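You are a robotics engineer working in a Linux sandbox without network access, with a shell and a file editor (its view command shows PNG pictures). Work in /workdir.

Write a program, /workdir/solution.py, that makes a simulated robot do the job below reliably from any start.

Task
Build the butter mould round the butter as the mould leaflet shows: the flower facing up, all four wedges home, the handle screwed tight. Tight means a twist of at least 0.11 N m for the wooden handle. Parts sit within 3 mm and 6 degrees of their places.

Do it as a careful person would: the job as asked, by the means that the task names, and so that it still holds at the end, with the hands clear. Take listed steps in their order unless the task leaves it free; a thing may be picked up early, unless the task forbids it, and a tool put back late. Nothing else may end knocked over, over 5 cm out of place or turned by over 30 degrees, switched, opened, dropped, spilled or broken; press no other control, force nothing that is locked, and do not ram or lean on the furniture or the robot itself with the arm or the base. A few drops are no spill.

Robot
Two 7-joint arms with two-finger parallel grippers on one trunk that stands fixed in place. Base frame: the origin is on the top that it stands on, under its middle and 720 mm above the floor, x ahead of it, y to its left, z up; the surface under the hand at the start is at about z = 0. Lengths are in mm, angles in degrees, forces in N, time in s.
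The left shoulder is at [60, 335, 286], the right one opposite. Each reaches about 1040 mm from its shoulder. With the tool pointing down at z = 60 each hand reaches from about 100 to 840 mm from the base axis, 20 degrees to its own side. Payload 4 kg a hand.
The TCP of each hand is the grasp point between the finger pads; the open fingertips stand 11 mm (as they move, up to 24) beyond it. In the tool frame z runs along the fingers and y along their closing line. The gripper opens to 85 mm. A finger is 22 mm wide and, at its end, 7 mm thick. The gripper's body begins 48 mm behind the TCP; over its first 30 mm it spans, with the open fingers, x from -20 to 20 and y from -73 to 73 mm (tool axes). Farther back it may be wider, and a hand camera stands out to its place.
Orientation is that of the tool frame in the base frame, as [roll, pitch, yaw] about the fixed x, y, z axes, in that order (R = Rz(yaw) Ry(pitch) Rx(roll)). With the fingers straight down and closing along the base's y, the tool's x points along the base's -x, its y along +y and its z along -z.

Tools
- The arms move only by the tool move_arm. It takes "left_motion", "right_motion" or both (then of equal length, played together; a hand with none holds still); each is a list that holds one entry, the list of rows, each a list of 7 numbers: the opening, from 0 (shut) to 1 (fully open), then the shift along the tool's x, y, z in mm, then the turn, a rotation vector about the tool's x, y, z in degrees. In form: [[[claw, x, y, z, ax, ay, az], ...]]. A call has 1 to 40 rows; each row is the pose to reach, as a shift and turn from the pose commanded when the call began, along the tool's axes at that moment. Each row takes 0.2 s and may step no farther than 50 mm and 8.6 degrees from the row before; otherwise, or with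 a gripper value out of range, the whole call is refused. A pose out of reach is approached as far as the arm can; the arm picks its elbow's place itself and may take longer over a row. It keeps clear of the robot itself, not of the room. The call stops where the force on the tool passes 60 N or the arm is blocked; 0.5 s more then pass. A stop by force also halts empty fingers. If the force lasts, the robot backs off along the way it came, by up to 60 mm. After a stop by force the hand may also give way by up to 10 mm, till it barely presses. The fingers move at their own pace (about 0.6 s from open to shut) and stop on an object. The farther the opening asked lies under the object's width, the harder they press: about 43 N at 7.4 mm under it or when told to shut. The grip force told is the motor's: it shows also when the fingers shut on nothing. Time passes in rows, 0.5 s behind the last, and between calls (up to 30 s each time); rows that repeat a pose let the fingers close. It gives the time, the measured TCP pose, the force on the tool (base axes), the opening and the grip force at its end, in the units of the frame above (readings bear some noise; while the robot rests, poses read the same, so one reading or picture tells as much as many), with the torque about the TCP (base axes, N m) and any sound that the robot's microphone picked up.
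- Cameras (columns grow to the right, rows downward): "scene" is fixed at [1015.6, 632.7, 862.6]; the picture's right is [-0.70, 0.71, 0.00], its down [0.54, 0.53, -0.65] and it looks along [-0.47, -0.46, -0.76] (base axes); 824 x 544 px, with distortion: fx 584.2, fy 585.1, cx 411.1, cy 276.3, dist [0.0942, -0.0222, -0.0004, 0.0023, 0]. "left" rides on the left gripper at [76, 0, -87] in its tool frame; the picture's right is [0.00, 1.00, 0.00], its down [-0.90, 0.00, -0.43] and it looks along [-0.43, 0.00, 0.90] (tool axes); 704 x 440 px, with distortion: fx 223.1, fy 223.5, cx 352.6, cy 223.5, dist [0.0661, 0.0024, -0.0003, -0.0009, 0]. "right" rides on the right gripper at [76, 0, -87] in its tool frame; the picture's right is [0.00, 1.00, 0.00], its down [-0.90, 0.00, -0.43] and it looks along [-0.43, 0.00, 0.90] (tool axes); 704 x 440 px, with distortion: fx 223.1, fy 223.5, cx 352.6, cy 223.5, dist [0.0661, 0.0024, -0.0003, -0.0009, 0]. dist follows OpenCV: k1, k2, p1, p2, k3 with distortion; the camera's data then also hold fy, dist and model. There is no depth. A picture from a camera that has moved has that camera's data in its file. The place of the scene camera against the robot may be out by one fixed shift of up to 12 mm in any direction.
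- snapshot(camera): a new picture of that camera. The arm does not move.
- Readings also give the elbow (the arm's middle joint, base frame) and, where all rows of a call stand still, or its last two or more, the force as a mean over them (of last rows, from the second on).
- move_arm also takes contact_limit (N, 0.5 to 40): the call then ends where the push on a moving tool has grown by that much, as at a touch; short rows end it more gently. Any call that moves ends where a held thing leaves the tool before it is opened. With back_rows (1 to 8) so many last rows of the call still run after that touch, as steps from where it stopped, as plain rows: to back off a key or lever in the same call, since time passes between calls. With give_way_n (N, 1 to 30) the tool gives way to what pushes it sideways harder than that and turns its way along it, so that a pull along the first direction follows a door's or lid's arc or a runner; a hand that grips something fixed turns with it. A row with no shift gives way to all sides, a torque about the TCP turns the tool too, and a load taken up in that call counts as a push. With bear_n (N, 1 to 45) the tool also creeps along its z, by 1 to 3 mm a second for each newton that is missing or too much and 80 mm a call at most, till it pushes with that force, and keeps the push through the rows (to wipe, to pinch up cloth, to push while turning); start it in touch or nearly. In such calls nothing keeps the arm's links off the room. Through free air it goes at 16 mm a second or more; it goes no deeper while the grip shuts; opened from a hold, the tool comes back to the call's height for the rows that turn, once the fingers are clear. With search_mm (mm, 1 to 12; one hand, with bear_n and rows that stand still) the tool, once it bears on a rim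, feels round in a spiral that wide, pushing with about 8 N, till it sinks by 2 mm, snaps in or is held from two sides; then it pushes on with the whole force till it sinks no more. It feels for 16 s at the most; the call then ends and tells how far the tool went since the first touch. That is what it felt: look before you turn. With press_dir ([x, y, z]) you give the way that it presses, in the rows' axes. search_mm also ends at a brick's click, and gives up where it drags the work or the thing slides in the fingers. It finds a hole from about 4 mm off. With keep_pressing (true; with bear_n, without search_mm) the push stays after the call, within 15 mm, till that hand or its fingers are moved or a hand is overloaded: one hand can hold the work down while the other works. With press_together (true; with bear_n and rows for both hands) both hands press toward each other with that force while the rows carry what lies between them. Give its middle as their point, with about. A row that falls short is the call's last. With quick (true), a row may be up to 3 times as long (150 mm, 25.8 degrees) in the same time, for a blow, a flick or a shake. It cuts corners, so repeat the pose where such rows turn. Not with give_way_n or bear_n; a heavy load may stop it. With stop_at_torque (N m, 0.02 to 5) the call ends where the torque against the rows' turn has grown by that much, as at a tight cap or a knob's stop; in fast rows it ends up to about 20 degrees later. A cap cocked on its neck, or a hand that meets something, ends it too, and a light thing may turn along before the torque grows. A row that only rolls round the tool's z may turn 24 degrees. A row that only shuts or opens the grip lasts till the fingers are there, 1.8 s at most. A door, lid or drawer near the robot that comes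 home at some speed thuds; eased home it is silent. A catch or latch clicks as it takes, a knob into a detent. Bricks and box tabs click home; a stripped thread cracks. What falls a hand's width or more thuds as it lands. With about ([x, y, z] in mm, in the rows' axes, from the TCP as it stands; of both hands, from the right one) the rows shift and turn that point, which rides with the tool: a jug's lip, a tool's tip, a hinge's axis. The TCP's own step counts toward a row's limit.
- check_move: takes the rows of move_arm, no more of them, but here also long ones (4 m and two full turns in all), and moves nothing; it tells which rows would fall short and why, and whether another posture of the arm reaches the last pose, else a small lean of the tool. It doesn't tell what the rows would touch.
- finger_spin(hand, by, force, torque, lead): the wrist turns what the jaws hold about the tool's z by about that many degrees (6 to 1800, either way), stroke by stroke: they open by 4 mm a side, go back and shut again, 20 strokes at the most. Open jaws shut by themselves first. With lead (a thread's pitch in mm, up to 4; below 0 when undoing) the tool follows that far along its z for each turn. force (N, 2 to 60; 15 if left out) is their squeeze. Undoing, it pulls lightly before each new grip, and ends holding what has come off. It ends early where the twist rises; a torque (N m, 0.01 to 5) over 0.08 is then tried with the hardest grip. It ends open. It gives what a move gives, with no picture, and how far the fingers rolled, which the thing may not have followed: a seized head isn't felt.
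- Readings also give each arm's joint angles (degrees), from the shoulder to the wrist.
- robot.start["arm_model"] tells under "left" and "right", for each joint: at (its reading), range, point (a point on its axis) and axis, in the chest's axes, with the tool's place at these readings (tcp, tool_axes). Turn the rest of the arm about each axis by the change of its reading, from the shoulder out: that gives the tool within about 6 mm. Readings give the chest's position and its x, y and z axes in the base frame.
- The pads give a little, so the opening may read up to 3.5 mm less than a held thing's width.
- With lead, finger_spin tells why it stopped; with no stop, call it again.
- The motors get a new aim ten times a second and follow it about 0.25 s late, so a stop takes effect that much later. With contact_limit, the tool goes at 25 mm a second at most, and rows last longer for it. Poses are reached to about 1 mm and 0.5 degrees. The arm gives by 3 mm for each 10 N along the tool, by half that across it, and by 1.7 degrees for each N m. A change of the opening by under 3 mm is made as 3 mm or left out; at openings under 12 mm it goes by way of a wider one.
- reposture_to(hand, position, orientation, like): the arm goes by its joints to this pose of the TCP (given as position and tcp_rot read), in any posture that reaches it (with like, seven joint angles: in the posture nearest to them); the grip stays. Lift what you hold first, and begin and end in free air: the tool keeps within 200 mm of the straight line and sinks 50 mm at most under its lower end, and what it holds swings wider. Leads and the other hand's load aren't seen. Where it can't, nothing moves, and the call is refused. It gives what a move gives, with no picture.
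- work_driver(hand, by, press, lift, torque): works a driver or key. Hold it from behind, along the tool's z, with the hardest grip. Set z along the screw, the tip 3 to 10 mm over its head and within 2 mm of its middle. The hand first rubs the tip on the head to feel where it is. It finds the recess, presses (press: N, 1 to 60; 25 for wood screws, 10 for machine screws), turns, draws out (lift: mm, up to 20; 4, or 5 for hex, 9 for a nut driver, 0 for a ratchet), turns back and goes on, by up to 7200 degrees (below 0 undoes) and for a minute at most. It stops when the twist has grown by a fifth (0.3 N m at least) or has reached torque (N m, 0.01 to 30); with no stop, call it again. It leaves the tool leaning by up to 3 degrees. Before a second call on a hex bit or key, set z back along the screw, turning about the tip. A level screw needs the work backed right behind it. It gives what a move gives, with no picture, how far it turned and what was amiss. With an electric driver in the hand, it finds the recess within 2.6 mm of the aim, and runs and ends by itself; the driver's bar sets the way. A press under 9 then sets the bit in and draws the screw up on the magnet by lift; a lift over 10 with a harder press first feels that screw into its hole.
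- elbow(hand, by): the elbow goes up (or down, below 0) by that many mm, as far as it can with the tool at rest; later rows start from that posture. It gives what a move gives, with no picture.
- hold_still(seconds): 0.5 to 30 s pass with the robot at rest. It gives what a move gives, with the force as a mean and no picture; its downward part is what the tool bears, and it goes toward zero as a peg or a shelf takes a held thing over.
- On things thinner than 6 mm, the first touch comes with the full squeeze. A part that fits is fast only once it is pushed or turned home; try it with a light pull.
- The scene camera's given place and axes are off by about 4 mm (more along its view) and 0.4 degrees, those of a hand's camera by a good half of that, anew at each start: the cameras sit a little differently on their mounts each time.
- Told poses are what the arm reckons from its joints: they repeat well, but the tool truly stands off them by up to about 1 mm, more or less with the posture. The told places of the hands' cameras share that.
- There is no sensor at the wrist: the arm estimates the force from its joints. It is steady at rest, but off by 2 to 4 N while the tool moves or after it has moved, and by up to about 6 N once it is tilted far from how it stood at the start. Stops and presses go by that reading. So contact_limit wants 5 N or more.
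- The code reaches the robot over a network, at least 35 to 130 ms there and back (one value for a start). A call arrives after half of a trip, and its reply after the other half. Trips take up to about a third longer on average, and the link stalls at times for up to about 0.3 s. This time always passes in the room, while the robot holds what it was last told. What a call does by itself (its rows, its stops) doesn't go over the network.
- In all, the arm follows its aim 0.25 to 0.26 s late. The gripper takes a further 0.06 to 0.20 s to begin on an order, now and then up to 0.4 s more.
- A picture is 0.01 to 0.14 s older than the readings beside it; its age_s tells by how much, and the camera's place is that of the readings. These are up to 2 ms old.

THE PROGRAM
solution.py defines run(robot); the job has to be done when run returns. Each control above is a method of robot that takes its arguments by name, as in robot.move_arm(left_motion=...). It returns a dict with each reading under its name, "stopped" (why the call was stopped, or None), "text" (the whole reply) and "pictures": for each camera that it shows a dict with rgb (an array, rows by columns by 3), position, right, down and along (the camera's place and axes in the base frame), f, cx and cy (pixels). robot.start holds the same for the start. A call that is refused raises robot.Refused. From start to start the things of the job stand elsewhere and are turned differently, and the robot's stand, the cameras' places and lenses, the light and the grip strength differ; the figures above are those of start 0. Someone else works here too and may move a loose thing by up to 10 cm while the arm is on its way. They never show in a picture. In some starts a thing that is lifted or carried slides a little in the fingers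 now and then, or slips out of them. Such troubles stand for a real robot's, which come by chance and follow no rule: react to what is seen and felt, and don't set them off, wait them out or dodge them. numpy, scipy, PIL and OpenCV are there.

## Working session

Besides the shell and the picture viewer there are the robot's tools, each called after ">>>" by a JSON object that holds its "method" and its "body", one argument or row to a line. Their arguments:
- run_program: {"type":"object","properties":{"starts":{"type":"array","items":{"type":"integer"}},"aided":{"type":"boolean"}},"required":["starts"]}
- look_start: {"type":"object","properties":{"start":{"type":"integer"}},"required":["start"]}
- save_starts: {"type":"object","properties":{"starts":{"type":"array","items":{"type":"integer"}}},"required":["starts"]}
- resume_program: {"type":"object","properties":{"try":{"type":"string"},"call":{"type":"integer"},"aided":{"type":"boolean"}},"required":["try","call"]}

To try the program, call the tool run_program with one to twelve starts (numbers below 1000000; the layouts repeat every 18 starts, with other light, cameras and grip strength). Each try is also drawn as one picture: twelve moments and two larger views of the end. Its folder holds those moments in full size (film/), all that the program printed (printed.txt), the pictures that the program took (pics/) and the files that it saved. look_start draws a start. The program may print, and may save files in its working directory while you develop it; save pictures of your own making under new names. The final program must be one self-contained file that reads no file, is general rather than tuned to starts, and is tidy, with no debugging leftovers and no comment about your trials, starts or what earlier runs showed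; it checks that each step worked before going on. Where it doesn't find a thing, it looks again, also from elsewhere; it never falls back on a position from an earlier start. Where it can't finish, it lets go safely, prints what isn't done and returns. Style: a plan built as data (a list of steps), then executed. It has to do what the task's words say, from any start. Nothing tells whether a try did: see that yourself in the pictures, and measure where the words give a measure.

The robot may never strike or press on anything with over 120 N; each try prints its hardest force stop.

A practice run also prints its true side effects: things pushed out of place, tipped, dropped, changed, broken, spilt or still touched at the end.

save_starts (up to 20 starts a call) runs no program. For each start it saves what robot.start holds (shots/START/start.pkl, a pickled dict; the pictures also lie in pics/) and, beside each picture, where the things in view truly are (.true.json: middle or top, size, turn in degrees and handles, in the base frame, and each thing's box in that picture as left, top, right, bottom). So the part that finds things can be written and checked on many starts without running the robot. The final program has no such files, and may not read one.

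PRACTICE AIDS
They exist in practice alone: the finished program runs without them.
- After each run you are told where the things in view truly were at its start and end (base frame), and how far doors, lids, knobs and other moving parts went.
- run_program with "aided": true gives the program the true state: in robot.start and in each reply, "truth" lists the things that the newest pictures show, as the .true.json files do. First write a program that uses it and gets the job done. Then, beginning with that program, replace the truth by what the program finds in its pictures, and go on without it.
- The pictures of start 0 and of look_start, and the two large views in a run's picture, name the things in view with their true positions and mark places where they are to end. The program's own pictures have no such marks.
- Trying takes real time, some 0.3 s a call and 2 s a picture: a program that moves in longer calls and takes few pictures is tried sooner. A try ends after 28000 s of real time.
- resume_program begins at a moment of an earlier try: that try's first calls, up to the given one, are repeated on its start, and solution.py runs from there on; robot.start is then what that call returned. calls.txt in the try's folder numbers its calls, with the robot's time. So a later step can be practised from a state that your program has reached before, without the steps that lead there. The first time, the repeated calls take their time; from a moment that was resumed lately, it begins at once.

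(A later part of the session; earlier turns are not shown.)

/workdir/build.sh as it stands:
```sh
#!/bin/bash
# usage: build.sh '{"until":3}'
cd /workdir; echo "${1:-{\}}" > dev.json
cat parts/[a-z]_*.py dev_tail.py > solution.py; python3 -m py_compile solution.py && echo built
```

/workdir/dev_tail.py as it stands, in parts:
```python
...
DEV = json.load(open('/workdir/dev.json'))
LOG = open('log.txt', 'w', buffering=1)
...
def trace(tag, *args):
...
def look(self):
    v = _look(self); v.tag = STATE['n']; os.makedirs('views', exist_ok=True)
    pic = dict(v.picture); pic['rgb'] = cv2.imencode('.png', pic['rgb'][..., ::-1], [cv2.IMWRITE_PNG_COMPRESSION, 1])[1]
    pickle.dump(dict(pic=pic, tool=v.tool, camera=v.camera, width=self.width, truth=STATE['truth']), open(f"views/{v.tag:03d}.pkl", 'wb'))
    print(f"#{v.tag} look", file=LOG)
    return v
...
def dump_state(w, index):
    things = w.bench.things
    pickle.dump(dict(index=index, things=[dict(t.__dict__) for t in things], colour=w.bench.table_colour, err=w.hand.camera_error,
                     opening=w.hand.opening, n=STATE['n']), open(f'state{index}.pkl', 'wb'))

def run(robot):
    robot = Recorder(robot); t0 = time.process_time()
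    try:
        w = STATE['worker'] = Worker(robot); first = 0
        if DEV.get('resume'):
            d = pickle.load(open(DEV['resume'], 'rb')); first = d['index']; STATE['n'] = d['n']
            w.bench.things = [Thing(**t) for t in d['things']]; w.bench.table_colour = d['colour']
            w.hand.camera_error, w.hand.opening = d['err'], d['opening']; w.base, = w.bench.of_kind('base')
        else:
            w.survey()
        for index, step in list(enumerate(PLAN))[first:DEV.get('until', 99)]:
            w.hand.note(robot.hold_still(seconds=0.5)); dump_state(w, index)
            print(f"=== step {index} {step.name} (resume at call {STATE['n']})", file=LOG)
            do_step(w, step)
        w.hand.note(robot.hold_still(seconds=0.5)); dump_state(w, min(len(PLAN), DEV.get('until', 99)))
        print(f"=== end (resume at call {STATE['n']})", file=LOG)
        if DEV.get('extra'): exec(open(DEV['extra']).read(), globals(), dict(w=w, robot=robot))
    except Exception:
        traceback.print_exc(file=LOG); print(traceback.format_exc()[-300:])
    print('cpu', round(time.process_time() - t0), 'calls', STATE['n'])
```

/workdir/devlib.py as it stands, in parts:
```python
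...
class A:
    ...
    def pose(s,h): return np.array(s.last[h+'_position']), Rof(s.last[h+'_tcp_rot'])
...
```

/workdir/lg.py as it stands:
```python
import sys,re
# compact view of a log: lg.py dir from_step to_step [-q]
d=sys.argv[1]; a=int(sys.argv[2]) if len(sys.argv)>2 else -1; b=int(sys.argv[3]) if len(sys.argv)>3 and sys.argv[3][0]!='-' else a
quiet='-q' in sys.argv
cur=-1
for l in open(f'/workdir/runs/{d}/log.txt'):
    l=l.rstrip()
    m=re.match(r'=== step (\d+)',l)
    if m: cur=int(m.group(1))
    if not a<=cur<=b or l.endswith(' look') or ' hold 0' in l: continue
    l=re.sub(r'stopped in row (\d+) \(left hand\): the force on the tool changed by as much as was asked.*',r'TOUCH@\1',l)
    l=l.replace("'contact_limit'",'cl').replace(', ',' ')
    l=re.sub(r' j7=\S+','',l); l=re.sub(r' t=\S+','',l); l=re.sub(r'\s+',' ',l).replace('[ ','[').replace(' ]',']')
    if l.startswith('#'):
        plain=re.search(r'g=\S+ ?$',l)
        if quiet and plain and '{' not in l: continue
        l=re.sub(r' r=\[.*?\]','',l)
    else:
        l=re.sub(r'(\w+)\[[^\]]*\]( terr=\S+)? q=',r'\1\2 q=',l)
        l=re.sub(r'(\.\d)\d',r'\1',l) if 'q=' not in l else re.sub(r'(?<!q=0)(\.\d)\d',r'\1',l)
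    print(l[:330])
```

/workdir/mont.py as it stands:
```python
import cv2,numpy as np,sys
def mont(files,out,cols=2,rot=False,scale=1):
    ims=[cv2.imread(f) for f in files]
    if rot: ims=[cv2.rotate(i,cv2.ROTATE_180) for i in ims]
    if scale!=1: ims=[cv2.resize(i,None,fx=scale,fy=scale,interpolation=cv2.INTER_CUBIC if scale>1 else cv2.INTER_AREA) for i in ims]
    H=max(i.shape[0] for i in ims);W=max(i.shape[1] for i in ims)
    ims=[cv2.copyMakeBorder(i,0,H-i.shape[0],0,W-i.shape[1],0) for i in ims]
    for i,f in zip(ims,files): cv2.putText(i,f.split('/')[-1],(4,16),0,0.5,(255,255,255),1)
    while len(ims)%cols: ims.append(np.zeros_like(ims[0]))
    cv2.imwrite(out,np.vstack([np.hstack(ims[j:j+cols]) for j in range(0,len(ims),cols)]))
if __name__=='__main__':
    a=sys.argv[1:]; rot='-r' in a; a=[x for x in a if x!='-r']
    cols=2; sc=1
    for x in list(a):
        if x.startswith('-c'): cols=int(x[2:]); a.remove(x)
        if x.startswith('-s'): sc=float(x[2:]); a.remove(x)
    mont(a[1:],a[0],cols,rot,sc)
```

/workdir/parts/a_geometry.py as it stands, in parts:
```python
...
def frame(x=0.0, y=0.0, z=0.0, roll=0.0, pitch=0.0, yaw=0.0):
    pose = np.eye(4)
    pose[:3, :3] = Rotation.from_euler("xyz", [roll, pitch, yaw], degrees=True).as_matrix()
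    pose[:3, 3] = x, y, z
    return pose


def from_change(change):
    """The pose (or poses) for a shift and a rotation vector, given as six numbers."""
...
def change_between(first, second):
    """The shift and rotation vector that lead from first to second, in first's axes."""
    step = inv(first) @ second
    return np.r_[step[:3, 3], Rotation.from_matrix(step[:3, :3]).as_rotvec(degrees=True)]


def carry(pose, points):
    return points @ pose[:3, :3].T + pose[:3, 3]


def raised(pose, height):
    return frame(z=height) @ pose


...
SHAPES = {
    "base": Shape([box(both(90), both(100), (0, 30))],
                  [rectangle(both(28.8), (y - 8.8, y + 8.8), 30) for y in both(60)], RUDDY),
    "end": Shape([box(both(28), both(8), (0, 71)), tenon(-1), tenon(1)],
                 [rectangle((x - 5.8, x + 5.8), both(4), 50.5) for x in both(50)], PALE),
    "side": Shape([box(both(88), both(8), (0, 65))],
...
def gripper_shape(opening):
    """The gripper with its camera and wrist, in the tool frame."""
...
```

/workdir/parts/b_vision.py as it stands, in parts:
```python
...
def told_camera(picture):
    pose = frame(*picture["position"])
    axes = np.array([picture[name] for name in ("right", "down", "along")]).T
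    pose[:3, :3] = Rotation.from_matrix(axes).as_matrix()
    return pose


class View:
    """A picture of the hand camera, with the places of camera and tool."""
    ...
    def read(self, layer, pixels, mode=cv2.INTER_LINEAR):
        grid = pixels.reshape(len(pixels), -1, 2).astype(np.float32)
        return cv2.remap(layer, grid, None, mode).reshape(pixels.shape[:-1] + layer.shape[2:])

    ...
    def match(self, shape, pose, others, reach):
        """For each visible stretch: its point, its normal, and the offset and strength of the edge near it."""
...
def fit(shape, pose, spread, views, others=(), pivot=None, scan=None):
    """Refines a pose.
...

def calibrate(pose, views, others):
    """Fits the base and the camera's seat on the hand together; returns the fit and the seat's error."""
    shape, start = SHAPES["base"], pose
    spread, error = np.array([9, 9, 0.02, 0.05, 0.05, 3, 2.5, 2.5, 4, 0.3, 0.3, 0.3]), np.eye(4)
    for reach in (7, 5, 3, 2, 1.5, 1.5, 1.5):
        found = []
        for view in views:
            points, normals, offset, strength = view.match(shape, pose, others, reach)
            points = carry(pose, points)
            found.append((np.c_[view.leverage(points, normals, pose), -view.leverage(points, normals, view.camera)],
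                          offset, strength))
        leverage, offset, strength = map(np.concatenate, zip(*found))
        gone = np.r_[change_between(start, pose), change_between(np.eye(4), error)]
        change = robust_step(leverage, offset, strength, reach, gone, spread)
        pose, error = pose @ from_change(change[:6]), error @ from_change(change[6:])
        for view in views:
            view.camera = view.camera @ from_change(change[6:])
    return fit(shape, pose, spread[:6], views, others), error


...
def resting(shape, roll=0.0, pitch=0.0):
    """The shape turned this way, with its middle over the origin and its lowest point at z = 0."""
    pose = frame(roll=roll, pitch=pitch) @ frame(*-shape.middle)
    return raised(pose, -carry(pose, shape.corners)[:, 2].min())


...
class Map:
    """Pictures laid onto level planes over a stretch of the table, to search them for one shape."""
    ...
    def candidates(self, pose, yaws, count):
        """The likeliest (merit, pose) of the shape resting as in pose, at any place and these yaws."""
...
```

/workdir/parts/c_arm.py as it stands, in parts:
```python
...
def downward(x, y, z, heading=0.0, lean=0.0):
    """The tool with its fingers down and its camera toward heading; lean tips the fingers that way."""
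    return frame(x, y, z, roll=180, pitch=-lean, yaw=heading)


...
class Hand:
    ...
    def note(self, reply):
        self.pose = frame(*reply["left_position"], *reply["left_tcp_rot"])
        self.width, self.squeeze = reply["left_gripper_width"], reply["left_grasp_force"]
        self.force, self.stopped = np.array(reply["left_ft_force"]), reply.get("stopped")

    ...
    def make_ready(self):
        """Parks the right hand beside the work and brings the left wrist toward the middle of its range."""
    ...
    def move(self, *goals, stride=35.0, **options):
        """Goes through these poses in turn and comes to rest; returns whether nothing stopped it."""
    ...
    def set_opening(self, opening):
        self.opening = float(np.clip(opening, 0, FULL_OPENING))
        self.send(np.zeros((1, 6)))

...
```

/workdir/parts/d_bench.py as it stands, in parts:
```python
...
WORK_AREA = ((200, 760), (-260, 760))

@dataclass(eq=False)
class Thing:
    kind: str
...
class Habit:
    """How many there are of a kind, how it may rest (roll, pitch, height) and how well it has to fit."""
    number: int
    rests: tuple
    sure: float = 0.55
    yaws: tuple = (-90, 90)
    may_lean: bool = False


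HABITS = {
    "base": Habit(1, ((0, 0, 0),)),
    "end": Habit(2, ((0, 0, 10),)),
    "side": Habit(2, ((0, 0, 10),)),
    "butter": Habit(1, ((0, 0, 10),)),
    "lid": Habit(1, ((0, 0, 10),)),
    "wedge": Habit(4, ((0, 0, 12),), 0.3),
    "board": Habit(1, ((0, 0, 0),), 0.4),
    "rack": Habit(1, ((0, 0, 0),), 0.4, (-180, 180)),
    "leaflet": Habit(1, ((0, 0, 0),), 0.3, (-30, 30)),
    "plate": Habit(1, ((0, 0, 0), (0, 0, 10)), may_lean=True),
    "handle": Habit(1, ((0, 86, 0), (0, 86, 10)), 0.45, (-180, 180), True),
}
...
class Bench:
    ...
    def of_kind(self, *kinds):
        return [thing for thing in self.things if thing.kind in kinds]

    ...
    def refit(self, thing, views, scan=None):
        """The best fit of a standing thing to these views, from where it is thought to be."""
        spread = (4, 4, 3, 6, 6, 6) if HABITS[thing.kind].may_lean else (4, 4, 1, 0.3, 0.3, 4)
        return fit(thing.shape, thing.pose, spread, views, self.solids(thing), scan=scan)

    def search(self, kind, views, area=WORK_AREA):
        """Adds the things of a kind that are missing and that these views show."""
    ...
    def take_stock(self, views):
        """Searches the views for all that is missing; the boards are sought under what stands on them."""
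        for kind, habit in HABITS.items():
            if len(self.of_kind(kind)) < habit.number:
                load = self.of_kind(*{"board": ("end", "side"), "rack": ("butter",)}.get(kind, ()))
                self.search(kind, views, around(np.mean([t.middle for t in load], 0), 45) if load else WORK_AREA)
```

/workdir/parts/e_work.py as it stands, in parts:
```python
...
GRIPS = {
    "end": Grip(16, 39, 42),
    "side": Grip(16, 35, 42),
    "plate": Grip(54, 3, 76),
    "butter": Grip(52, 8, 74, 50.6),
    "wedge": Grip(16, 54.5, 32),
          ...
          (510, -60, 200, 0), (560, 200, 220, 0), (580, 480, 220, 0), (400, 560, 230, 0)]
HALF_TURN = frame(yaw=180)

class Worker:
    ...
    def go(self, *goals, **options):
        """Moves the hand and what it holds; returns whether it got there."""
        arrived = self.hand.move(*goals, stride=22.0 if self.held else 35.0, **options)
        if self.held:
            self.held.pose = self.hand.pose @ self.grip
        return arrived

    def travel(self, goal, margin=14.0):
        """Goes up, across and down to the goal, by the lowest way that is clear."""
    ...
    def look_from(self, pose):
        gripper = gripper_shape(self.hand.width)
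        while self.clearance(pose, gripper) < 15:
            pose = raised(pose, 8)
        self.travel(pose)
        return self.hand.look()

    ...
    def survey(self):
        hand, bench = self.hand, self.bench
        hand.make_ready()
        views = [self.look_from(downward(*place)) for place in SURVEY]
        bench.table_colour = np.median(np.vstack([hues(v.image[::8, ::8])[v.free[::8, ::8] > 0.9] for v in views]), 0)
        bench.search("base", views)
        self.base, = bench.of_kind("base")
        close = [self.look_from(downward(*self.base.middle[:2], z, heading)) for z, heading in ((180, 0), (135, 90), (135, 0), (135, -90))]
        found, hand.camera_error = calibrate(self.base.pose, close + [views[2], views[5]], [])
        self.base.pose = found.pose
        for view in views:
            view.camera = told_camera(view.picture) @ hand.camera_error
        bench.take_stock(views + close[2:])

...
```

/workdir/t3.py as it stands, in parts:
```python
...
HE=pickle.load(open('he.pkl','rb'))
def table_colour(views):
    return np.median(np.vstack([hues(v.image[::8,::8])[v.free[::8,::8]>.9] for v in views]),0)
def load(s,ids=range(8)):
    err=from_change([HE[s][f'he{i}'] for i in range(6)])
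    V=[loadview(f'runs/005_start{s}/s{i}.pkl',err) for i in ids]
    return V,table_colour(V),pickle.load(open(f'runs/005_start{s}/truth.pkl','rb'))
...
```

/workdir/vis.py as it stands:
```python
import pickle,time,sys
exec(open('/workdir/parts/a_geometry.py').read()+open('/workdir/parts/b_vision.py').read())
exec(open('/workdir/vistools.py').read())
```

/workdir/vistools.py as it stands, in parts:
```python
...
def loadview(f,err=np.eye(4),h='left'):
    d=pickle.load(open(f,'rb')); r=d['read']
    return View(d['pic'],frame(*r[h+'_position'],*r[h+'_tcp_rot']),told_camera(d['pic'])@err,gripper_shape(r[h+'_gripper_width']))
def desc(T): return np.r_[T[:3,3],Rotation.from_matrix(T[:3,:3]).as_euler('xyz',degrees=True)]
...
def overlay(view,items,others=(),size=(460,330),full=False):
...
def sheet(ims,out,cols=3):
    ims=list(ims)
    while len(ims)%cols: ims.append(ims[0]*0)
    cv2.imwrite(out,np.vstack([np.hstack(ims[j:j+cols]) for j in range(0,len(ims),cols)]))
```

```bash
cd /workdir; cat >> vistools.py <<'E'
def getview(d,tag,camera=None):
    v=pickle.load(open(f'/workdir/runs/{d}/views/{tag:03d}.pkl','rb'))
    v['pic']['rgb']=cv2.imdecode(v['pic']['rgb'],1)[...,::-1].copy()
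    V=View(v['pic'],v['tool'],v['camera'] if camera is None else camera,gripper_shape(v['width'])); V.truth=v['truth']; V.width=v['width']; V.tag=tag
    return V
def getfit(d,k):
    f=pickle.load(open(f'/workdir/runs/{d}/fits/{k:03d}.pkl','rb'))
    f['V']=[getview(d,t,c) for t,c in zip(f['views'],f['cameras'])]
    f['solids']=[(SHAPES[k],p) for k,p in f['others']]; f['shape']=SHAPES[f['kind']]
    return f
E
cat > sf.py <<'E'
# sf.py dir [-c3] [-f] [-sWxH] items: N = fit overlay, vN = plain view
from vis import *
d=sys.argv[1]; cols=3; full=False; size=(460,300); ims=[]
for a in sys.argv[2:]:
    if a.startswith('-c'): cols=int(a[2:])
    elif a=='-f': full=True
    elif a.startswith('-s'): size=tuple(map(int,a[2:].split('x')))
    elif '_start' in a: d=a
    elif a[0]=='v': ims.append(overlay(getview(d,int(a[1:])),[],size=size,full=True))
    else:
        f=getfit(d,int(a)); ims+=[overlay(v,[(f['shape'],f['pose'])],f['solids'],size,full) for v in f['V']]
sheet(ims,'v/h.png',cols)
E
python3 sf.py 006_start0 -c2 -s704x440 v117 v119 v125 v133
```

```text
(no output)
```

View /workdir/v/h.png

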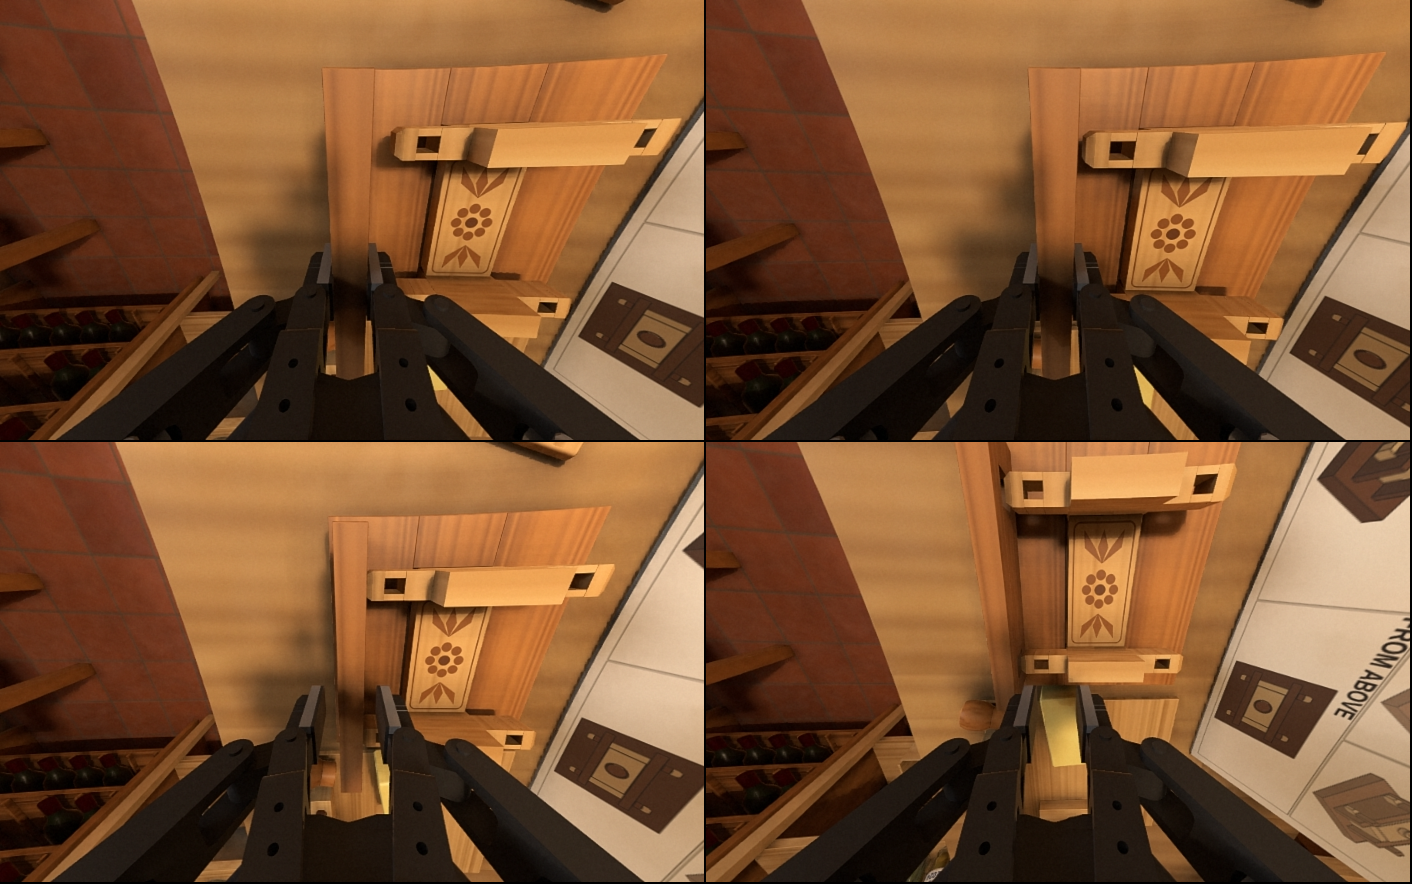

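```bash
cd /workdir; python3 - <<'E'
p='parts/d_bench.py'; s=open(p).read()
s=s.replace('''        spread = (4, 4, 3, 6, 6, 6) if HABITS[thing.kind].may_lean else (4, 4, 1, 0.3, 0.3, 4)
        return fit(thing.shape, thing.pose, spread, views,''','''        return fit(thing.shape, thing.pose, HABITS[thing.kind].spread, views,''')
s=s.replace("    may_lean: bool = False\n","    spread: tuple = STANDING\n")
s=s.replace('''@dataclass
class Habit''','''# How far a thing may be off a pose found for it, along and about upright axes.
FLAT = (4, 4, 0.001, 0.001, 0.001, 4)
STANDING = (4, 4, 0.3, 0.1, 0.1, 4)
LEANING = (4, 4, 3, 6, 6, 6)


@dataclass
class Habit''')
s=s.replace('Habit(1, ((0, 0, 0),)),','Habit(1, ((0, 0, 0),), spread=FLAT),').replace('Habit(1, ((0, 0, 0),), 0.4),','Habit(1, ((0, 0, 0),), 0.4, spread=FLAT),').replace('0.4, (-180, 180)),','0.4, (-180, 180), FLAT),').replace('(-30, 30)),','(-30, 30), FLAT),').replace('may_lean=True','spread=LEANING').replace('(-180, 180), True','(-180, 180), LEANING')
open(p,'w').write(s)
E
cat > x1.py <<'E'
h=w.hand
b,=w.bench.of_kind('butter'); g=GRIPS['butter']
tool=b.pose@g.tool(); h.opening=74
w.travel(raised(tool,70))
for d in ((20,0,0),(0,20,0),(-20,0,0),(0,-20,0),(0,0,20),(0,0,-20)):
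    w.go(frame(*d)@h.pose,contact_limit=5)
w.travel(raised(tool,50)); w.go(tool,contact_limit=8)
for o in (50.5,50,49.5,49,48,47):
    h.set_opening(o); h.note(robot.hold_still(seconds=1)); print('   asked',o,h.width,h.squeeze,file=LOG); h.set_opening(62)
w.go(raised(tool,50)); h.look()
E
./build.sh '{"until":3,"extra":"/workdir/x1.py"}'
```

```text
built
```

>>> {"method": "run_program", "body": {
  "starts": [0],
  "aided": true
}}

```text
start 0: the program ran to its end; ended at 30 s after 17 calls; force stops 0; side effects: none; picture: runs/007_start0/film.png
truly, at the start (base frame, mm): mould end middle [483.0, -60.0, 46.0], turned 164.0 degrees; mould side middle [598.0, -92.0, 43.0], turned 74.0 degrees; mould end middle [425.0, -43.0, 46.0], turned 164.0 degrees; mould side middle [541.0, -76.0, 43.0], turned 74.0 degrees; locking wedge middle [609.0, 394.0, 47.0], turned 92.0 degrees; locking wedge middle [607.0, 440.0, 47.0], turned 92.0 degrees; locking wedge middle [605.0, 486.0, 47.0], turned 92.0 degrees; locking wedge middle [604.0, 532.0, 47.0], turned 92.0 degrees; flower plate middle [365.0, 507.0, 16.0], turned -97.0 degrees; cold butter block middle [509.0, 459.0, 29.0], turned -178.0 degrees; mould lid middle [506.0, 544.0, 32.0], turned -178.0 degrees; wooden handle middle [619.0, 345.0, 27.0], turned 100.0 degrees; butter board middle [501.0, 459.0, 21.0], turned 92.0 degrees; mould wall board middle [517.0, -69.0, 5.0], turned 74.0 degrees; mould base middle [500.0, 200.0, 15.0], turned 90.0 degrees; mould leaflet middle [246.0, 214.0, 133.0], turned 90.0 degrees
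truly, at the end (base frame, mm): mould end middle [483.0, -60.0, 46.0], turned 164.0 degrees; mould side middle [598.0, -92.0, 43.0], turned 74.0 degrees; mould end middle [425.0, -43.0, 46.0], turned 164.0 degrees; mould side middle [541.0, -76.0, 43.0], turned 74.0 degrees; locking wedge middle [609.0, 394.0, 47.0], turned 92.0 degrees; locking wedge middle [607.0, 440.0, 47.0], turned 92.0 degrees; locking wedge middle [605.0, 486.0, 47.0], turned 92.0 degrees; locking wedge middle [604.0, 532.0, 47.0], turned 92.0 degrees; flower plate middle [365.0, 507.0, 16.0], turned -97.0 degrees; cold butter block middle [509.0, 459.0, 29.0], turned -178.0 degrees; mould lid middle [506.0, 544.0, 32.0], turned -178.0 degrees; wooden handle middle [619.0, 345.0, 27.0], turned 100.0 degrees; butter board middle [501.0, 459.0, 21.0], turned 92.0 degrees; mould leaflet middle [246.0, 214.0, 133.0], turned 90.0 degrees; mould base middle [500.0, 200.0, 15.0], turned 90.0 degrees
Traceback (most recent call last):
  File "solution.py", line 980, in run
    w.survey()
    ~~~~~~~~^^
  File "solution.py", line 772, in survey
    self.base, = bench.of_kind("base")
    ^^^^^^^^^^
ValueError: not enough values to unpack (expected 1, got 0)

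cpu 5 calls 17
```

```bash
cd /workdir; python3 lg.py 007_start0 -1 9 -q | grep -v -e 'base:' -e 'w=62' | cut -c1-150
```

```text
Traceback (most recent call last):
 File "solution.py" line 980 in run
 w.survey()
 ~~~~~~~~^^
 File "solution.py" line 772 in survey
 self.base = bench.of_kind("base")
 ^^^^^^^^^^
ValueError: not enough values to unpack (expected 1 got 0)
```

```bash
cd /workdir; python3 - <<'E'
p='parts/e_work.py'; s=open(p).read()
a=s.index('        bench.search("base", views)'); b=s.index('        for view in views:\n            view.camera')
s=s[:a]+'''        shape = SHAPES["base"]
        for _, pose in Map(shape, views, WORK_AREA, bench.table_colour).candidates(resting(shape), np.arange(-90, 90, 2), 3):
            close = [self.look_from(downward(*pose[:2, 3], z, heading)) for z, heading in CLOSE_LOOKS]
            found, hand.camera_error = calibrate(pose, close)
            trace("calibrated", found, change_between(np.eye(4), hand.camera_error))
            if found.quality > 0.65:
                break
        self.base = Thing("base", found.pose)
        bench.things.append(self.base)
'''+s[b:]
s=s.replace("HALF_TURN =","CLOSE_LOOKS = [(200, 0), (135, 90), (135, 0), (135, -90)]\nHALF_TURN =")
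s=s.replace("bench.take_stock(views + close[2:])","bench.take_stock(views + close[3:])")
open(p,'w').write(s)
p='parts/b_vision.py'; s=open(p).read()
s=s.replace("def calibrate(pose, views, others):","def calibrate(pose, views):").replace("view.match(shape, pose, others, reach)\n            points = carry(pose, points)","view.match(shape, pose, (), reach)\n            points = carry(pose, points)").replace("return fit(shape, pose, spread[:6], views, others), error","return fit(shape, pose, spread[:6], views), error")
s=s.replace("""    for reach in (7, 5, 3, 2, 1.5, 1.5, 1.5):
        found = []
        for view in views:
""","""    for reach in (7, 5, 3, 2, 1.5, 1.5, 1.5):
        found = []
        for view in views:
            view.camera = told_camera(view.picture) @ error
""").replace("""        for view in views:
            view.camera = view.camera @ from_change(change[6:])
""","")
s=s.replace("[9, 9, 0.02, 0.05, 0.05, 3,","[9, 9, 0.001, 0.02, 0.02, 3,")
open(p,'w').write(s)
E
cat > t6.py <<'E'
from t3 import *
for s in range(9):
    V=[loadview(f'runs/005_start{s}/s{i}.pkl') for i in range(11)]
    tc=table_colour(V[:8]); base=SHAPES['base']
    c=Map(base,V[:8],((200,760),(-260,760)),tc).candidates(resting(base),np.arange(-90,90,2.),3)
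    f,err=calibrate(c[0][1],[V[i] for i in (5,8,9,10)])
    print(s,[round(float(a),2) for a,_ in c],desc(f.pose),round(f.quality,2),change_between(np.eye(4),err)-np.array([HE[s][f'he{i}'] for i in range(6)]))
E
python3 t6.py; ./build.sh '{"until":3,"extra":"/workdir/x1.py"}'
```

```text
0 [0.53, 0.34, 0.27] [499.84 200.53   0.     0.01   0.01  -0.03] 0.87 [-0.08  0.   -0.03  0.01  0.02 -0.  ]
1 [0.5, 0.31, 0.28] [499.81 199.82  -0.    -0.01  -0.     0.05] 0.84 [ 0.07  0.22 -0.    0.07 -0.01 -0.05]
2 [0.52, 0.33, 0.31] [500.34 200.     0.    -0.02   0.01   0.06] 0.8 [ 0.05  0.13 -0.11  0.05  0.02 -0.24]
3 [0.43, 0.27, 0.24] [499.23 199.37  -0.     0.     0.01  -0.19] 0.82 [-0.21  0.3  -0.04  0.09  0.04  0.09]
4 [0.55, 0.36, 0.3] [500.41 200.25  -0.     0.     0.01   0.28] 0.87 [ 0.17 -0.37 -0.07 -0.09 -0.01 -0.32]
5 [0.56, 0.33, 0.3] [500.31 199.69  -0.     0.     0.    -0.12] 0.86 [-0.07 -0.29 -0.01 -0.07  0.03 -0.14]
6 [0.49, 0.32, 0.26] [500.32 199.76  -0.     0.01  -0.01   0.24] 0.89 [ 0.02  0.28 -0.05  0.07 -0.01  0.07]
7 [0.53, 0.32, 0.28] [500.66 199.25  -0.    -0.    -0.02   0.24] 0.82 [-0.25 -0.13 -0.01 -0.03  0.03  0.21]
8 [0.43, 0.29, 0.21] [500.17 199.7   -0.    -0.02   0.02  -0.09] 0.82 [-0.11  0.39 -0.02  0.12  0.02  0.14]
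built
```

>>> {"method": "run_program", "body": {
  "starts": [0],
  "aided": true
}}

```text
start 0: the program ran to its end; ended at 215 s after 116 calls; force stops 0; side effects: mould butter broken; picture: runs/008_start0/film.png
truly, at the start (base frame, mm): mould end middle [483.0, -60.0, 46.0], turned 164.0 degrees; mould side middle [598.0, -92.0, 43.0], turned 74.0 degrees; mould end middle [425.0, -43.0, 46.0], turned 164.0 degrees; mould side middle [541.0, -76.0, 43.0], turned 74.0 degrees; locking wedge middle [609.0, 394.0, 47.0], turned 92.0 degrees; locking wedge middle [607.0, 440.0, 47.0], turned 92.0 degrees; locking wedge middle [605.0, 486.0, 47.0], turned 92.0 degrees; locking wedge middle [604.0, 532.0, 47.0], turned 92.0 degrees; flower plate middle [365.0, 507.0, 16.0], turned -97.0 degrees; cold butter block middle [509.0, 459.0, 29.0], turned -178.0 degrees; mould lid middle [506.0, 544.0, 32.0], turned -178.0 degrees; wooden handle middle [619.0, 345.0, 27.0], turned 100.0 degrees; butter board middle [501.0, 459.0, 21.0], turned 92.0 degrees; mould wall board middle [517.0, -69.0, 5.0], turned 74.0 degrees; mould base middle [500.0, 200.0, 15.0], turned 90.0 degrees; mould leaflet middle [246.0, 214.0, 133.0], turned 90.0 degrees
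truly, at the end (base frame, mm): mould end middle [500.0, 141.0, 60.0], turned -90.0 degrees; mould side middle [598.0, -92.0, 43.0], turned 74.0 degrees; mould end middle [500.0, 260.0, 60.0], turned -90.0 degrees; mould side middle [541.0, -76.0, 43.0], turned 74.0 degrees; locking wedge middle [609.0, 394.0, 47.0], turned 92.0 degrees; locking wedge middle [607.0, 440.0, 47.0], turned 92.0 degrees; locking wedge middle [605.0, 486.0, 47.0], turned 92.0 degrees; locking wedge middle [604.0, 532.0, 47.0], turned 92.0 degrees; flower plate middle [500.0, 200.0, 38.0], turned 90.0 degrees; cold butter block middle [510.0, 460.0, 29.0], turned -178.0 degrees; mould lid middle [506.0, 544.0, 32.0], turned -178.0 degrees; wooden handle middle [619.0, 345.0, 27.0], turned 100.0 degrees; butter board middle [501.0, 459.0, 21.0], turned 92.0 degrees; mould base middle [500.0, 200.0, 15.0], turned 90.0 degrees; mould leaflet middle [246.0, 214.0, 133.0], turned 90.0 degrees
cpu 44 calls 116
```

```bash
cd /workdir; python3 lg.py 008_start0 -1 9 -q | grep -v -e 'base:' -e 'w=62' | cut -c1-150
```

```text
 calibrated: q=0.87 n=965 [499.8 200.6 -0. 0.0 0.0 -0.0] [1.0 2.0 -2.6 -0.0 0.1 0.0]
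 found: end[425.1 -42.3 10.1 0.0 -0.0 74.1] terr=0.7 0.8
 found: end[483. -58.8 10.4 0.0 -0.0 74.1] terr=1.2 0.8
 found: side[598.6 -91.7 10.2 -0.0 -0.0 74.1] terr=0.6 0.8
 found: side[540.7 -75.4 10.2 0.0 -0.0 74.0] terr=0.6 0.8
 found: butter[509.1 459.8 9.7 -0.0 0.0 2.0] terr=0.9 0.8
 found: lid[505.7 544.9 10.7 0.0 0. 2.1] terr=1.0 0.7
 found: wedge[604.7 486.2 12.1 -0.0 0.0 5.2] terr=0.3 0.6
 found: wedge[603.1 532.6 11.9 0.0 0. 7.2] terr=1.0 0.6
 found: wedge[606.7 440.4 12.1 0.0 -0. 5.6] terr=0.5 0.6
 found: wedge[608.6 394.8 12.0 -0.0 -0.0 -0.0] terr=0.9 0.5
 found: board[515.9 -69.1 -0. 0. 0. 74.0] terr=1.1 0.5
 found: leaflet[242.1 214.0 -1. -0. -0. -0.2] terr=20.2 0.8
 found: plate[366. 507.6 8.8 -13. -2.4 82.5] terr=1.2 0.8
 found: handle[592.7 351.4 25.0 0.4 84.9 -11.5] terr=1.5 0.7
=== step 0 end (resume at call 26)
 inspect: end terr=0.7 q=0.83 n=257 [425.6 -42.8 10.5 0.0 0. -105.9] fit#1
#32 move 4 {cl: 8} p=[426.2 -42.6 74.2] F=[-1.3 -0.5 -0.1] w=41.5 g=0.0
 held: end terr=1.3 q=0.81 n=74 [500.1 261.0 45.9 -0.2 0.2 -0.3] fit#2
 held: end terr=1.9 q=0.79 n=75 [499.1 261.3 33.6 -0.1 -0. -0.3] fit#4
 lined: [0.6 -0.4 10.4 -0.1 -0.0 0.2]
#40 move 2 {cl: 8} p=[499.5 259.8 88.2] F=[0.2 0.1 1.7] w=16.0 g=42.9 TOUCH@2
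 down: [0.3 -0.0 0.5 0.2 -0.1 0.0]
 confirm: end terr=0.6 q=0.82 n=255 [500.2 260.5 24.9 -0.0 0.0 0.0] [0.4 -0.0 0.5 -0.0 -0.0 0.0] fit#6
=== step 1 end (resume at call 46)
 inspect: end terr=1.2 q=0.82 n=257 [483.1 -59.3 10.5 -0.0 0.0 -105.9] fit#7
#52 move 4 {cl: 8} p=[483.2 -59.6 74.1] F=[-0.4 -1.2 0.0] w=42.0 g=0.0
 held: end terr=1.1 q=0.82 n=65 [499.5 140.9 47.8 0.0 0.2 -0.0] fit#8
 held: end terr=1.6 q=0.79 n=68 [499.1 140.1 33.7 0.0 0.1 -0.0] fit#10
 lined: [0.4 0.3 10.0 0.2 -0.2 0.1]
#60 move 2 {cl: 8} p=[500.2 140.7 88.1] F=[-0.6 1.0 4.9] w=16.0 g=42.7
 down: [0.5 0.1 0.9 -0.1 0. 0.1]
 confirm: end terr=0.5 q=0.76 n=252 [499.8 141.2 24.0 -0.1 0.2 -0.0] [0.1 0.2 -0. -0.1 0.2 0.1] fit#12
=== step 2 plate (resume at call 66)
 inspect: plate terr=1.2 q=0.84 n=480 [366.1 507.0 9.1 -14.1 -2.8 82.7] fit#13
#72 move 2 {cl: 8} p=[360.0 505.9 31.6] F=[-0.9 0.5 -1.3] w=76.0 g=0.0
 held: plate terr=1.3 q=0.78 n=216 [499.9 200.3 111.0 0.3 0.6 -90.2] fit#14
 held: plate terr=1.7 q=0.78 n=219 [499.8 201.1 98.8 0.4 0.3 -90.2] fit#16
 lined: [0.4 0.1 69.3 0.1 -0.1 -0.1]
#81 move 6 {cl: 8} p=[500.2 200.3 54.4] F=[-1.6 -0.1 2.3] w=54.0 g=42.6 TOUCH@6
 down: [0.0 0.0 0.7 0.0 -0.0 0.3]
 confirm: plate terr=0.6 q=0.82 n=378 [500.3 200.2 30.3 -0.3 -0.8 -89.8] [0.3 0.5 0.5 -0.2 -0.8 0.1] fit#18
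=== end (resume at call 87)
#89 move 2 {cl: 5} p=[529.1 459.7 107.8] F=[-1.3 -0.4 -0.8] w=74.0 g=0.1
#90 move 2 {cl: 5} p=[529.6 479.8 109.1] F=[0.0 0.2 -0.3] w=74.0 g=0.0
#91 move 2 {cl: 5} p=[509.2 479.8 108.7] F=[0.0 0.0 0.0] w=74.0 g=0.1
#92 move 2 {cl: 5} p=[509.5 460.1 108.5] F=[-0.8 0.5 -0.9] w=74.0 g=0.1
#93 move 2 {cl: 5} p=[509.2 459.8 128.5] F=[0.2 1.3 -1.0] w=74.0 g=0.1
#94 move 2 {cl: 5} p=[509.5 459.8 108.6] F=[-0.4 0.1 -0.2] w=74.0 g=0.0
#96 move 4 {cl: 8} p=[508.4 459.8 38.2] F=[-0.1 -0.1 0.2] w=74.0 g=0.1
 asked 50.5 51.2 1.1
 asked 50 50.8 1.8
 asked 49.5 50.5 2.3
 asked 49 49.2 0.1
 asked 48 48.5 0.0
 asked 47 47.5 0.6
```

```bash
cd /workdir; tail -27 runs/008_start0/log.txt | sed 's/ p=.*F=/ F=/' | cut -c1-200; python3 sf.py 008_start0 -c2 -s704x440 v116; python3 mont.py -c2 v/h2.png runs/008_start0/film/$(ls runs/008_start0/film | tail -1) ; ls runs/008_start0/film; python3 - <<'E'
import pickle
v=pickle.load(open('/workdir/runs/008_start0/views/116.pkl','rb'))
print([t for t in v['truth'] if 'butter b' in t['name']])
E
```

```text
#96 t=189.9 move 4 {'contact_limit': 8} F=[-0.1, -0.1, 0.2] w=74.0 g=0.1 j7=-7.4 
#97 t=191.1 move 1  F=[-0.4, 0.5, 0.7] w=51.2 g=1.3 j7=-7.2 
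#98 t=192.8 hold 0 {'seconds': 1} F=[-0.2, 0.5, 0.8] w=51.2 g=1.1 j7=-7.2 
   asked 50.5 51.2 1.1
#99 t=193.8 move 1  F=[0.1, 0.0, 0.3] w=62.5 g=0.1 j7=-7.2 
#100 t=195.0 move 1  F=[0.0, 0.0, 0.6] w=50.8 g=2.0 j7=-7.2 
#101 t=196.7 hold 0 {'seconds': 1} F=[0.1, -0.1, 0.5] w=50.8 g=1.8 j7=-7.2 
   asked 50 50.8 1.8
#102 t=197.7 move 1  F=[0.0, -0.1, 0.5] w=61.5 g=0.1 j7=-7.2 
#103 t=198.7 move 1  F=[0.0, 0.0, 0.6] w=50.5 g=2.6 j7=-7.2 
#104 t=200.3 hold 0 {'seconds': 1} F=[0.0, 0.0, 0.6] w=50.5 g=2.3 j7=-7.2 
   asked 49.5 50.5 2.3
#105 t=201.4 move 1  F=[-0.2, 0.0, 0.5] w=62.5 g=0.0 j7=-7.2 
#106 t=202.4 move 1  F=[-0.3, -0.1, 1.5] w=48.8 g=10.8 j7=-7.2 
#107 t=204.0 hold 0 {'seconds': 1} F=[0.0, 0.3, -0.5] w=49.2 g=0.1 j7=-7.2 
   asked 49 49.2 0.1
#108 t=205.0 move 1  F=[0.2, 0.4, -0.2] w=62.5 g=0.0 j7=-7.2 
#109 t=206.1 move 1  F=[0.0, 0.4, -0.2] w=48.5 g=0.1 j7=-7.2 
#110 t=207.8 hold 0 {'seconds': 1} F=[0.1, 0.6, -0.1] w=48.5 g=0.0 j7=-7.2 
   asked 48 48.5 0.0
#111 t=209.2 move 1  F=[0.1, 0.3, -0.1] w=62.5 g=0.1 j7=-7.2 
#112 t=210.4 move 1  F=[0.3, 0.3, 0.0] w=47.5 g=0.8 j7=-7.2 
#113 t=212.1 hold 0 {'seconds': 1} F=[0.1, 0.4, -0.1] w=47.5 g=0.6 j7=-7.2 
   asked 47 47.5 0.6
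#114 t=213.1 move 1  F=[0.0, 0.4, -0.2] w=62.5 g=0.1 j7=-7.2 
#115 t=214.5 move 4  F=[-0.8, 0.9, -0.7] w=62.5 g=0.0 j7=-4.7 
#116 look
00_0s.png
01_12s.png
02_27s.png
03_79s.png
04_90s.png
05_102s.png
06_118s.png
07_133s.png
08_149s.png
09_176s.png
10_197s.png
11_215s.png
[{'name': 'cold butter block', 'centre': [510.0, 460.0, 29.0], 'size': [100.0, 52.0, 38.0], 'yaw': -178.0, 'tilt': 0, 'foot_top_z': [10.0, 48.0]}, {'name': 'butter board', 'centre': [501.0, 459.0, 21.0], 'size': [250.0, 250.0, 42.0], 'yaw': 92.0, 'tilt': 0, 'foot_top_z': [0.0, 42.0]}]
```

View /workdir/v/h.png

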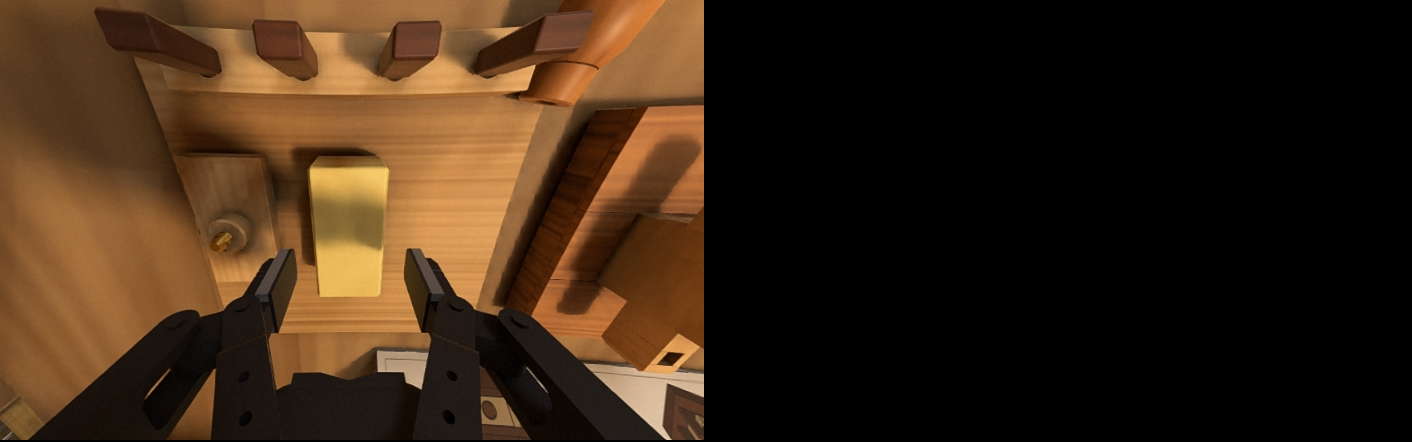

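```bash
cd /workdir; python3 - <<'E'
s=open('dev_tail.py').read()
s=s.replace("""        else:
            w.survey()
""","""        elif not DEV.get('bare'):
            w.survey()
""").replace("""        w.hand.note(robot.hold_still(seconds=0.5)); dump_state(w, min""","""        if not DEV.get('bare'): w.hand.note(robot.hold_still(seconds=0.5)); dump_state(w, min""").replace("exec(open(DEV['extra']).read(), globals(), dict(w=w, robot=robot))","exec(open(DEV['extra']).read(), dict(globals(), w=w, robot=robot))")
open('dev_tail.py','w').write(s)
E
cat > x1.py <<'E'
h=w.hand; h.make_ready()
t=[t for t in robot.start['truth'] if t['name']=='cold butter block'][0]
pose=frame(*t['centre'][:2],10,yaw=(t['yaw']+90)%180-90); g=GRIPS['butter']
tool=pose@g.tool(); h.opening=70
h.move(raised(tool,80))
def P(*a): print('   X',*a,file=LOG)
for o,pre in ((50,56),(50.2,56),(50.4,70)):
    R=[]
    for k in range(4): h.set_opening(pre); h.set_opening(o); R.append(h.width)
    P('free',o,pre,R)
h.set_opening(66); h.move(tool)
for o in (50.5,50.2,49.9):
    R=[]
    for k in range(4): h.set_opening(57); h.set_opening(o); R.append((h.width,h.squeeze))
    h.move(raised(tool,8),stride=4); a=(h.width,h.squeeze); h.note(robot.hold_still(seconds=4)); b=(h.width,h.squeeze)
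    z=[t for t in robot.snapshot(camera='left')['truth'] if t['name']=='cold butter block'][0]['centre'][2]
    P('butter',o,R,'lifted',a,b,z); h.move(tool)
for o in (49.7,49.5,49.3):
    R=[]
    for k in range(4): h.set_opening(57); h.set_opening(o); R.append((h.width,h.squeeze))
    P('butter',o,R)
h.set_opening(66); h.move(raised(tool,50))
E
./build.sh '{"until":0,"bare":1,"extra":"/workdir/x1.py"}'
```

```text
built
```

>>> {"method": "run_program", "body": {
  "starts": [1,2],
  "aided": true
}}

```text
start 1: the program ran to its end; ended at 106 s after 90 calls; force stops 0; side effects: none; picture: runs/009_start1/film.png
truly, at the start (base frame, mm): mould end middle [484.0, -59.0, 46.0], turned -175.0 degrees; mould side middle [604.0, -50.0, 43.0], turned 95.0 degrees; mould end middle [424.0, -64.0, 46.0], turned -175.0 degrees; mould side middle [544.0, -54.0, 43.0], turned 95.0 degrees; locking wedge middle [615.0, 396.0, 47.0], turned 90.0 degrees; locking wedge middle [615.0, 442.0, 47.0], turned 90.0 degrees; locking wedge middle [615.0, 488.0, 47.0], turned 90.0 degrees; locking wedge middle [615.0, 534.0, 47.0], turned 90.0 degrees; flower plate middle [650.0, 277.0, 8.0], turned 70.0 degrees; cold butter block middle [518.0, 465.0, 29.0], turned 180.0 degrees; mould lid middle [518.0, 550.0, 32.0], turned 180.0 degrees; wooden handle middle [473.0, 610.0, 17.0], turned -104.0 degrees; mould leaflet middle [245.0, 237.0, 133.0], turned 92.0 degrees; butter board middle [510.0, 465.0, 21.0], turned 90.0 degrees; mould wall board middle [519.0, -56.0, 5.0], turned 95.0 degrees; mould base middle [500.0, 200.0, 15.0], turned 90.0 degrees
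truly, at the end (base frame, mm): mould end middle [484.0, -59.0, 46.0], turned -175.0 degrees; mould side middle [604.0, -50.0, 43.0], turned 95.0 degrees; mould end middle [424.0, -64.0, 46.0], turned -175.0 degrees; mould side middle [544.0, -54.0, 43.0], turned 95.0 degrees; locking wedge middle [615.0, 396.0, 47.0], turned 90.0 degrees; locking wedge middle [615.0, 442.0, 47.0], turned 90.0 degrees; locking wedge middle [615.0, 488.0, 47.0], turned 90.0 degrees; locking wedge middle [615.0, 534.0, 47.0], turned 90.0 degrees; flower plate middle [650.0, 277.0, 8.0], turned 70.0 degrees; cold butter block middle [519.0, 465.0, 29.0], turned -180.0 degrees; mould lid middle [518.0, 550.0, 32.0], turned 180.0 degrees; wooden handle middle [473.0, 610.0, 17.0], turned -104.0 degrees; butter board middle [510.0, 465.0, 21.0], turned 90.0 degrees; mould base middle [500.0, 200.0, 15.0], turned 90.0 degrees; mould leaflet middle [245.0, 237.0, 133.0], turned 92.0 degrees
cpu 0 calls 90

start 2: the program ran to its end; ended at 114 s after 90 calls; force stops 0; side effects: mould butter broken; picture: runs/009_start2/film.png
truly, at the start (base frame, mm): mould end middle [484.0, -45.0, 46.0], turned 173.0 degrees; mould side middle [603.0, -60.0, 43.0], turned 83.0 degrees; mould end middle [424.0, -38.0, 46.0], turned 173.0 degrees; mould side middle [543.0, -53.0, 43.0], turned 83.0 degrees; locking wedge middle [624.0, 405.0, 47.0], turned 92.0 degrees; locking wedge middle [622.0, 451.0, 47.0], turned 92.0 degrees; locking wedge middle [620.0, 497.0, 47.0], turned 92.0 degrees; locking wedge middle [618.0, 543.0, 47.0], turned 92.0 degrees; flower plate middle [468.0, 369.0, 18.0], turned 156.0 degrees; cold butter block middle [524.0, 470.0, 29.0],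 turned -178.0 degrees; mould lid middle [521.0, 555.0, 32.0], turned -178.0 degrees; wooden handle middle [702.0, 346.0, 17.0], turned 3.0 degrees; butter board middle [516.0, 470.0, 21.0], turned 92.0 degrees; mould wall board middle [519.0, -49.0, 5.0], turned 83.0 degrees; mould leaflet middle [263.0, 224.0, 133.0], turned 88.0 degrees; mould base middle [500.0, 200.0, 15.0], turned 90.0 degrees
truly, at the end (base frame, mm): mould end middle [484.0, -45.0, 46.0], turned 173.0 degrees; mould side middle [603.0, -60.0, 43.0], turned 83.0 degrees; mould end middle [424.0, -38.0, 46.0], turned 173.0 degrees; mould side middle [543.0, -53.0, 43.0], turned 83.0 degrees; locking wedge middle [624.0, 405.0, 47.0], turned 92.0 degrees; locking wedge middle [622.0, 451.0, 47.0], turned 92.0 degrees; locking wedge middle [620.0, 497.0, 47.0], turned 92.0 degrees; locking wedge middle [618.0, 543.0, 47.0], turned 92.0 degrees; flower plate middle [468.0, 369.0, 18.0], turned 156.0 degrees; cold butter block middle [524.0, 470.0, 29.0], turned -178.0 degrees; mould lid middle [521.0, 555.0, 32.0], turned -178.0 degrees; wooden handle middle [702.0, 346.0, 17.0], turned 3.0 degrees; butter board middle [516.0, 470.0, 21.0], turned 92.0 degrees; mould base middle [500.0, 200.0, 15.0], turned 90.0 degrees; mould leaflet middle [263.0, 224.0, 133.0], turned 88.0 degrees
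cpu 0 calls 90
```

```bash
cd /workdir; grep -h -e '  X' -e Error runs/009_start*/log.txt
```

```text
   X free 50 56 [50.4, 50.4, 50.4, 50.4]
   X free 50.2 56 [50.4, 50.4, 50.4, 50.4]
   X free 50.4 70 [50.4, 50.4, 50.4, 50.4]
   X butter 50.5 [(50.8, 1.9), (50.0, 3.4), (50.0, 3.6), (50.0, 3.9)] lifted (50.0, 2.9) (50.0, 3.2) 36.0
   X butter 50.2 [(50.8, 2.0), (50.4, 0.2), (50.4, 0.2), (50.4, 0.1)] lifted (50.4, 0.1) (50.4, 0.1) 29.0
   X butter 49.9 [(50.4, 0.1), (50.4, 0.1), (50.4, 0.0), (50.4, 0.2)] lifted (50.8, 0.0) (50.8, 0.3) 29.0
   X butter 49.7 [(49.6, 0.6), (50.0, 0.6), (50.0, 0.1), (50.0, 0.0)]
   X butter 49.5 [(50.0, 0.7), (50.0, 0.0), (49.6, 0.6), (49.6, 0.6)]
   X butter 49.3 [(50.0, 0.3), (50.0, 0.8), (49.6, 1.4), (49.6, 0.7)]
   X free 50 56 [50.4, 50.4, 50.4, 50.4]
   X free 50.2 56 [50.4, 50.4, 50.4, 50.4]
   X free 50.4 70 [50.4, 50.4, 50.4, 50.4]
   X butter 50.5 [(50.8, 2.0), (50.0, 3.3), (49.6, 4.8), (51.2, 1.5)] lifted (51.2, 1.5) (51.2, 1.0) 29.0
   X butter 50.2 [(50.8, 1.4), (49.6, 4.5), (50.0, 4.0), (49.6, 4.3)] lifted (49.6, 4.2) (49.6, 4.3) 37.0
   X butter 49.9 [(50.4, 2.4), (50.0, 4.3), (50.4, 2.4), (50.0, 4.1)] lifted (50.0, 3.7) (50.0, 3.8) 37.0
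   X butter 49.7 [(50.4, 2.6), (50.4, 3.1), (50.0, 4.1), (50.4, 3.0)]
   X butter 49.5 [(50.4, 3.1), (50.4, 2.8), (50.0, 3.6), (49.6, 4.1)]
   X butter 49.3 [(49.2, 16.1), (49.2, 0.1), (49.2, 0.1), (49.2, 0.1)]
```

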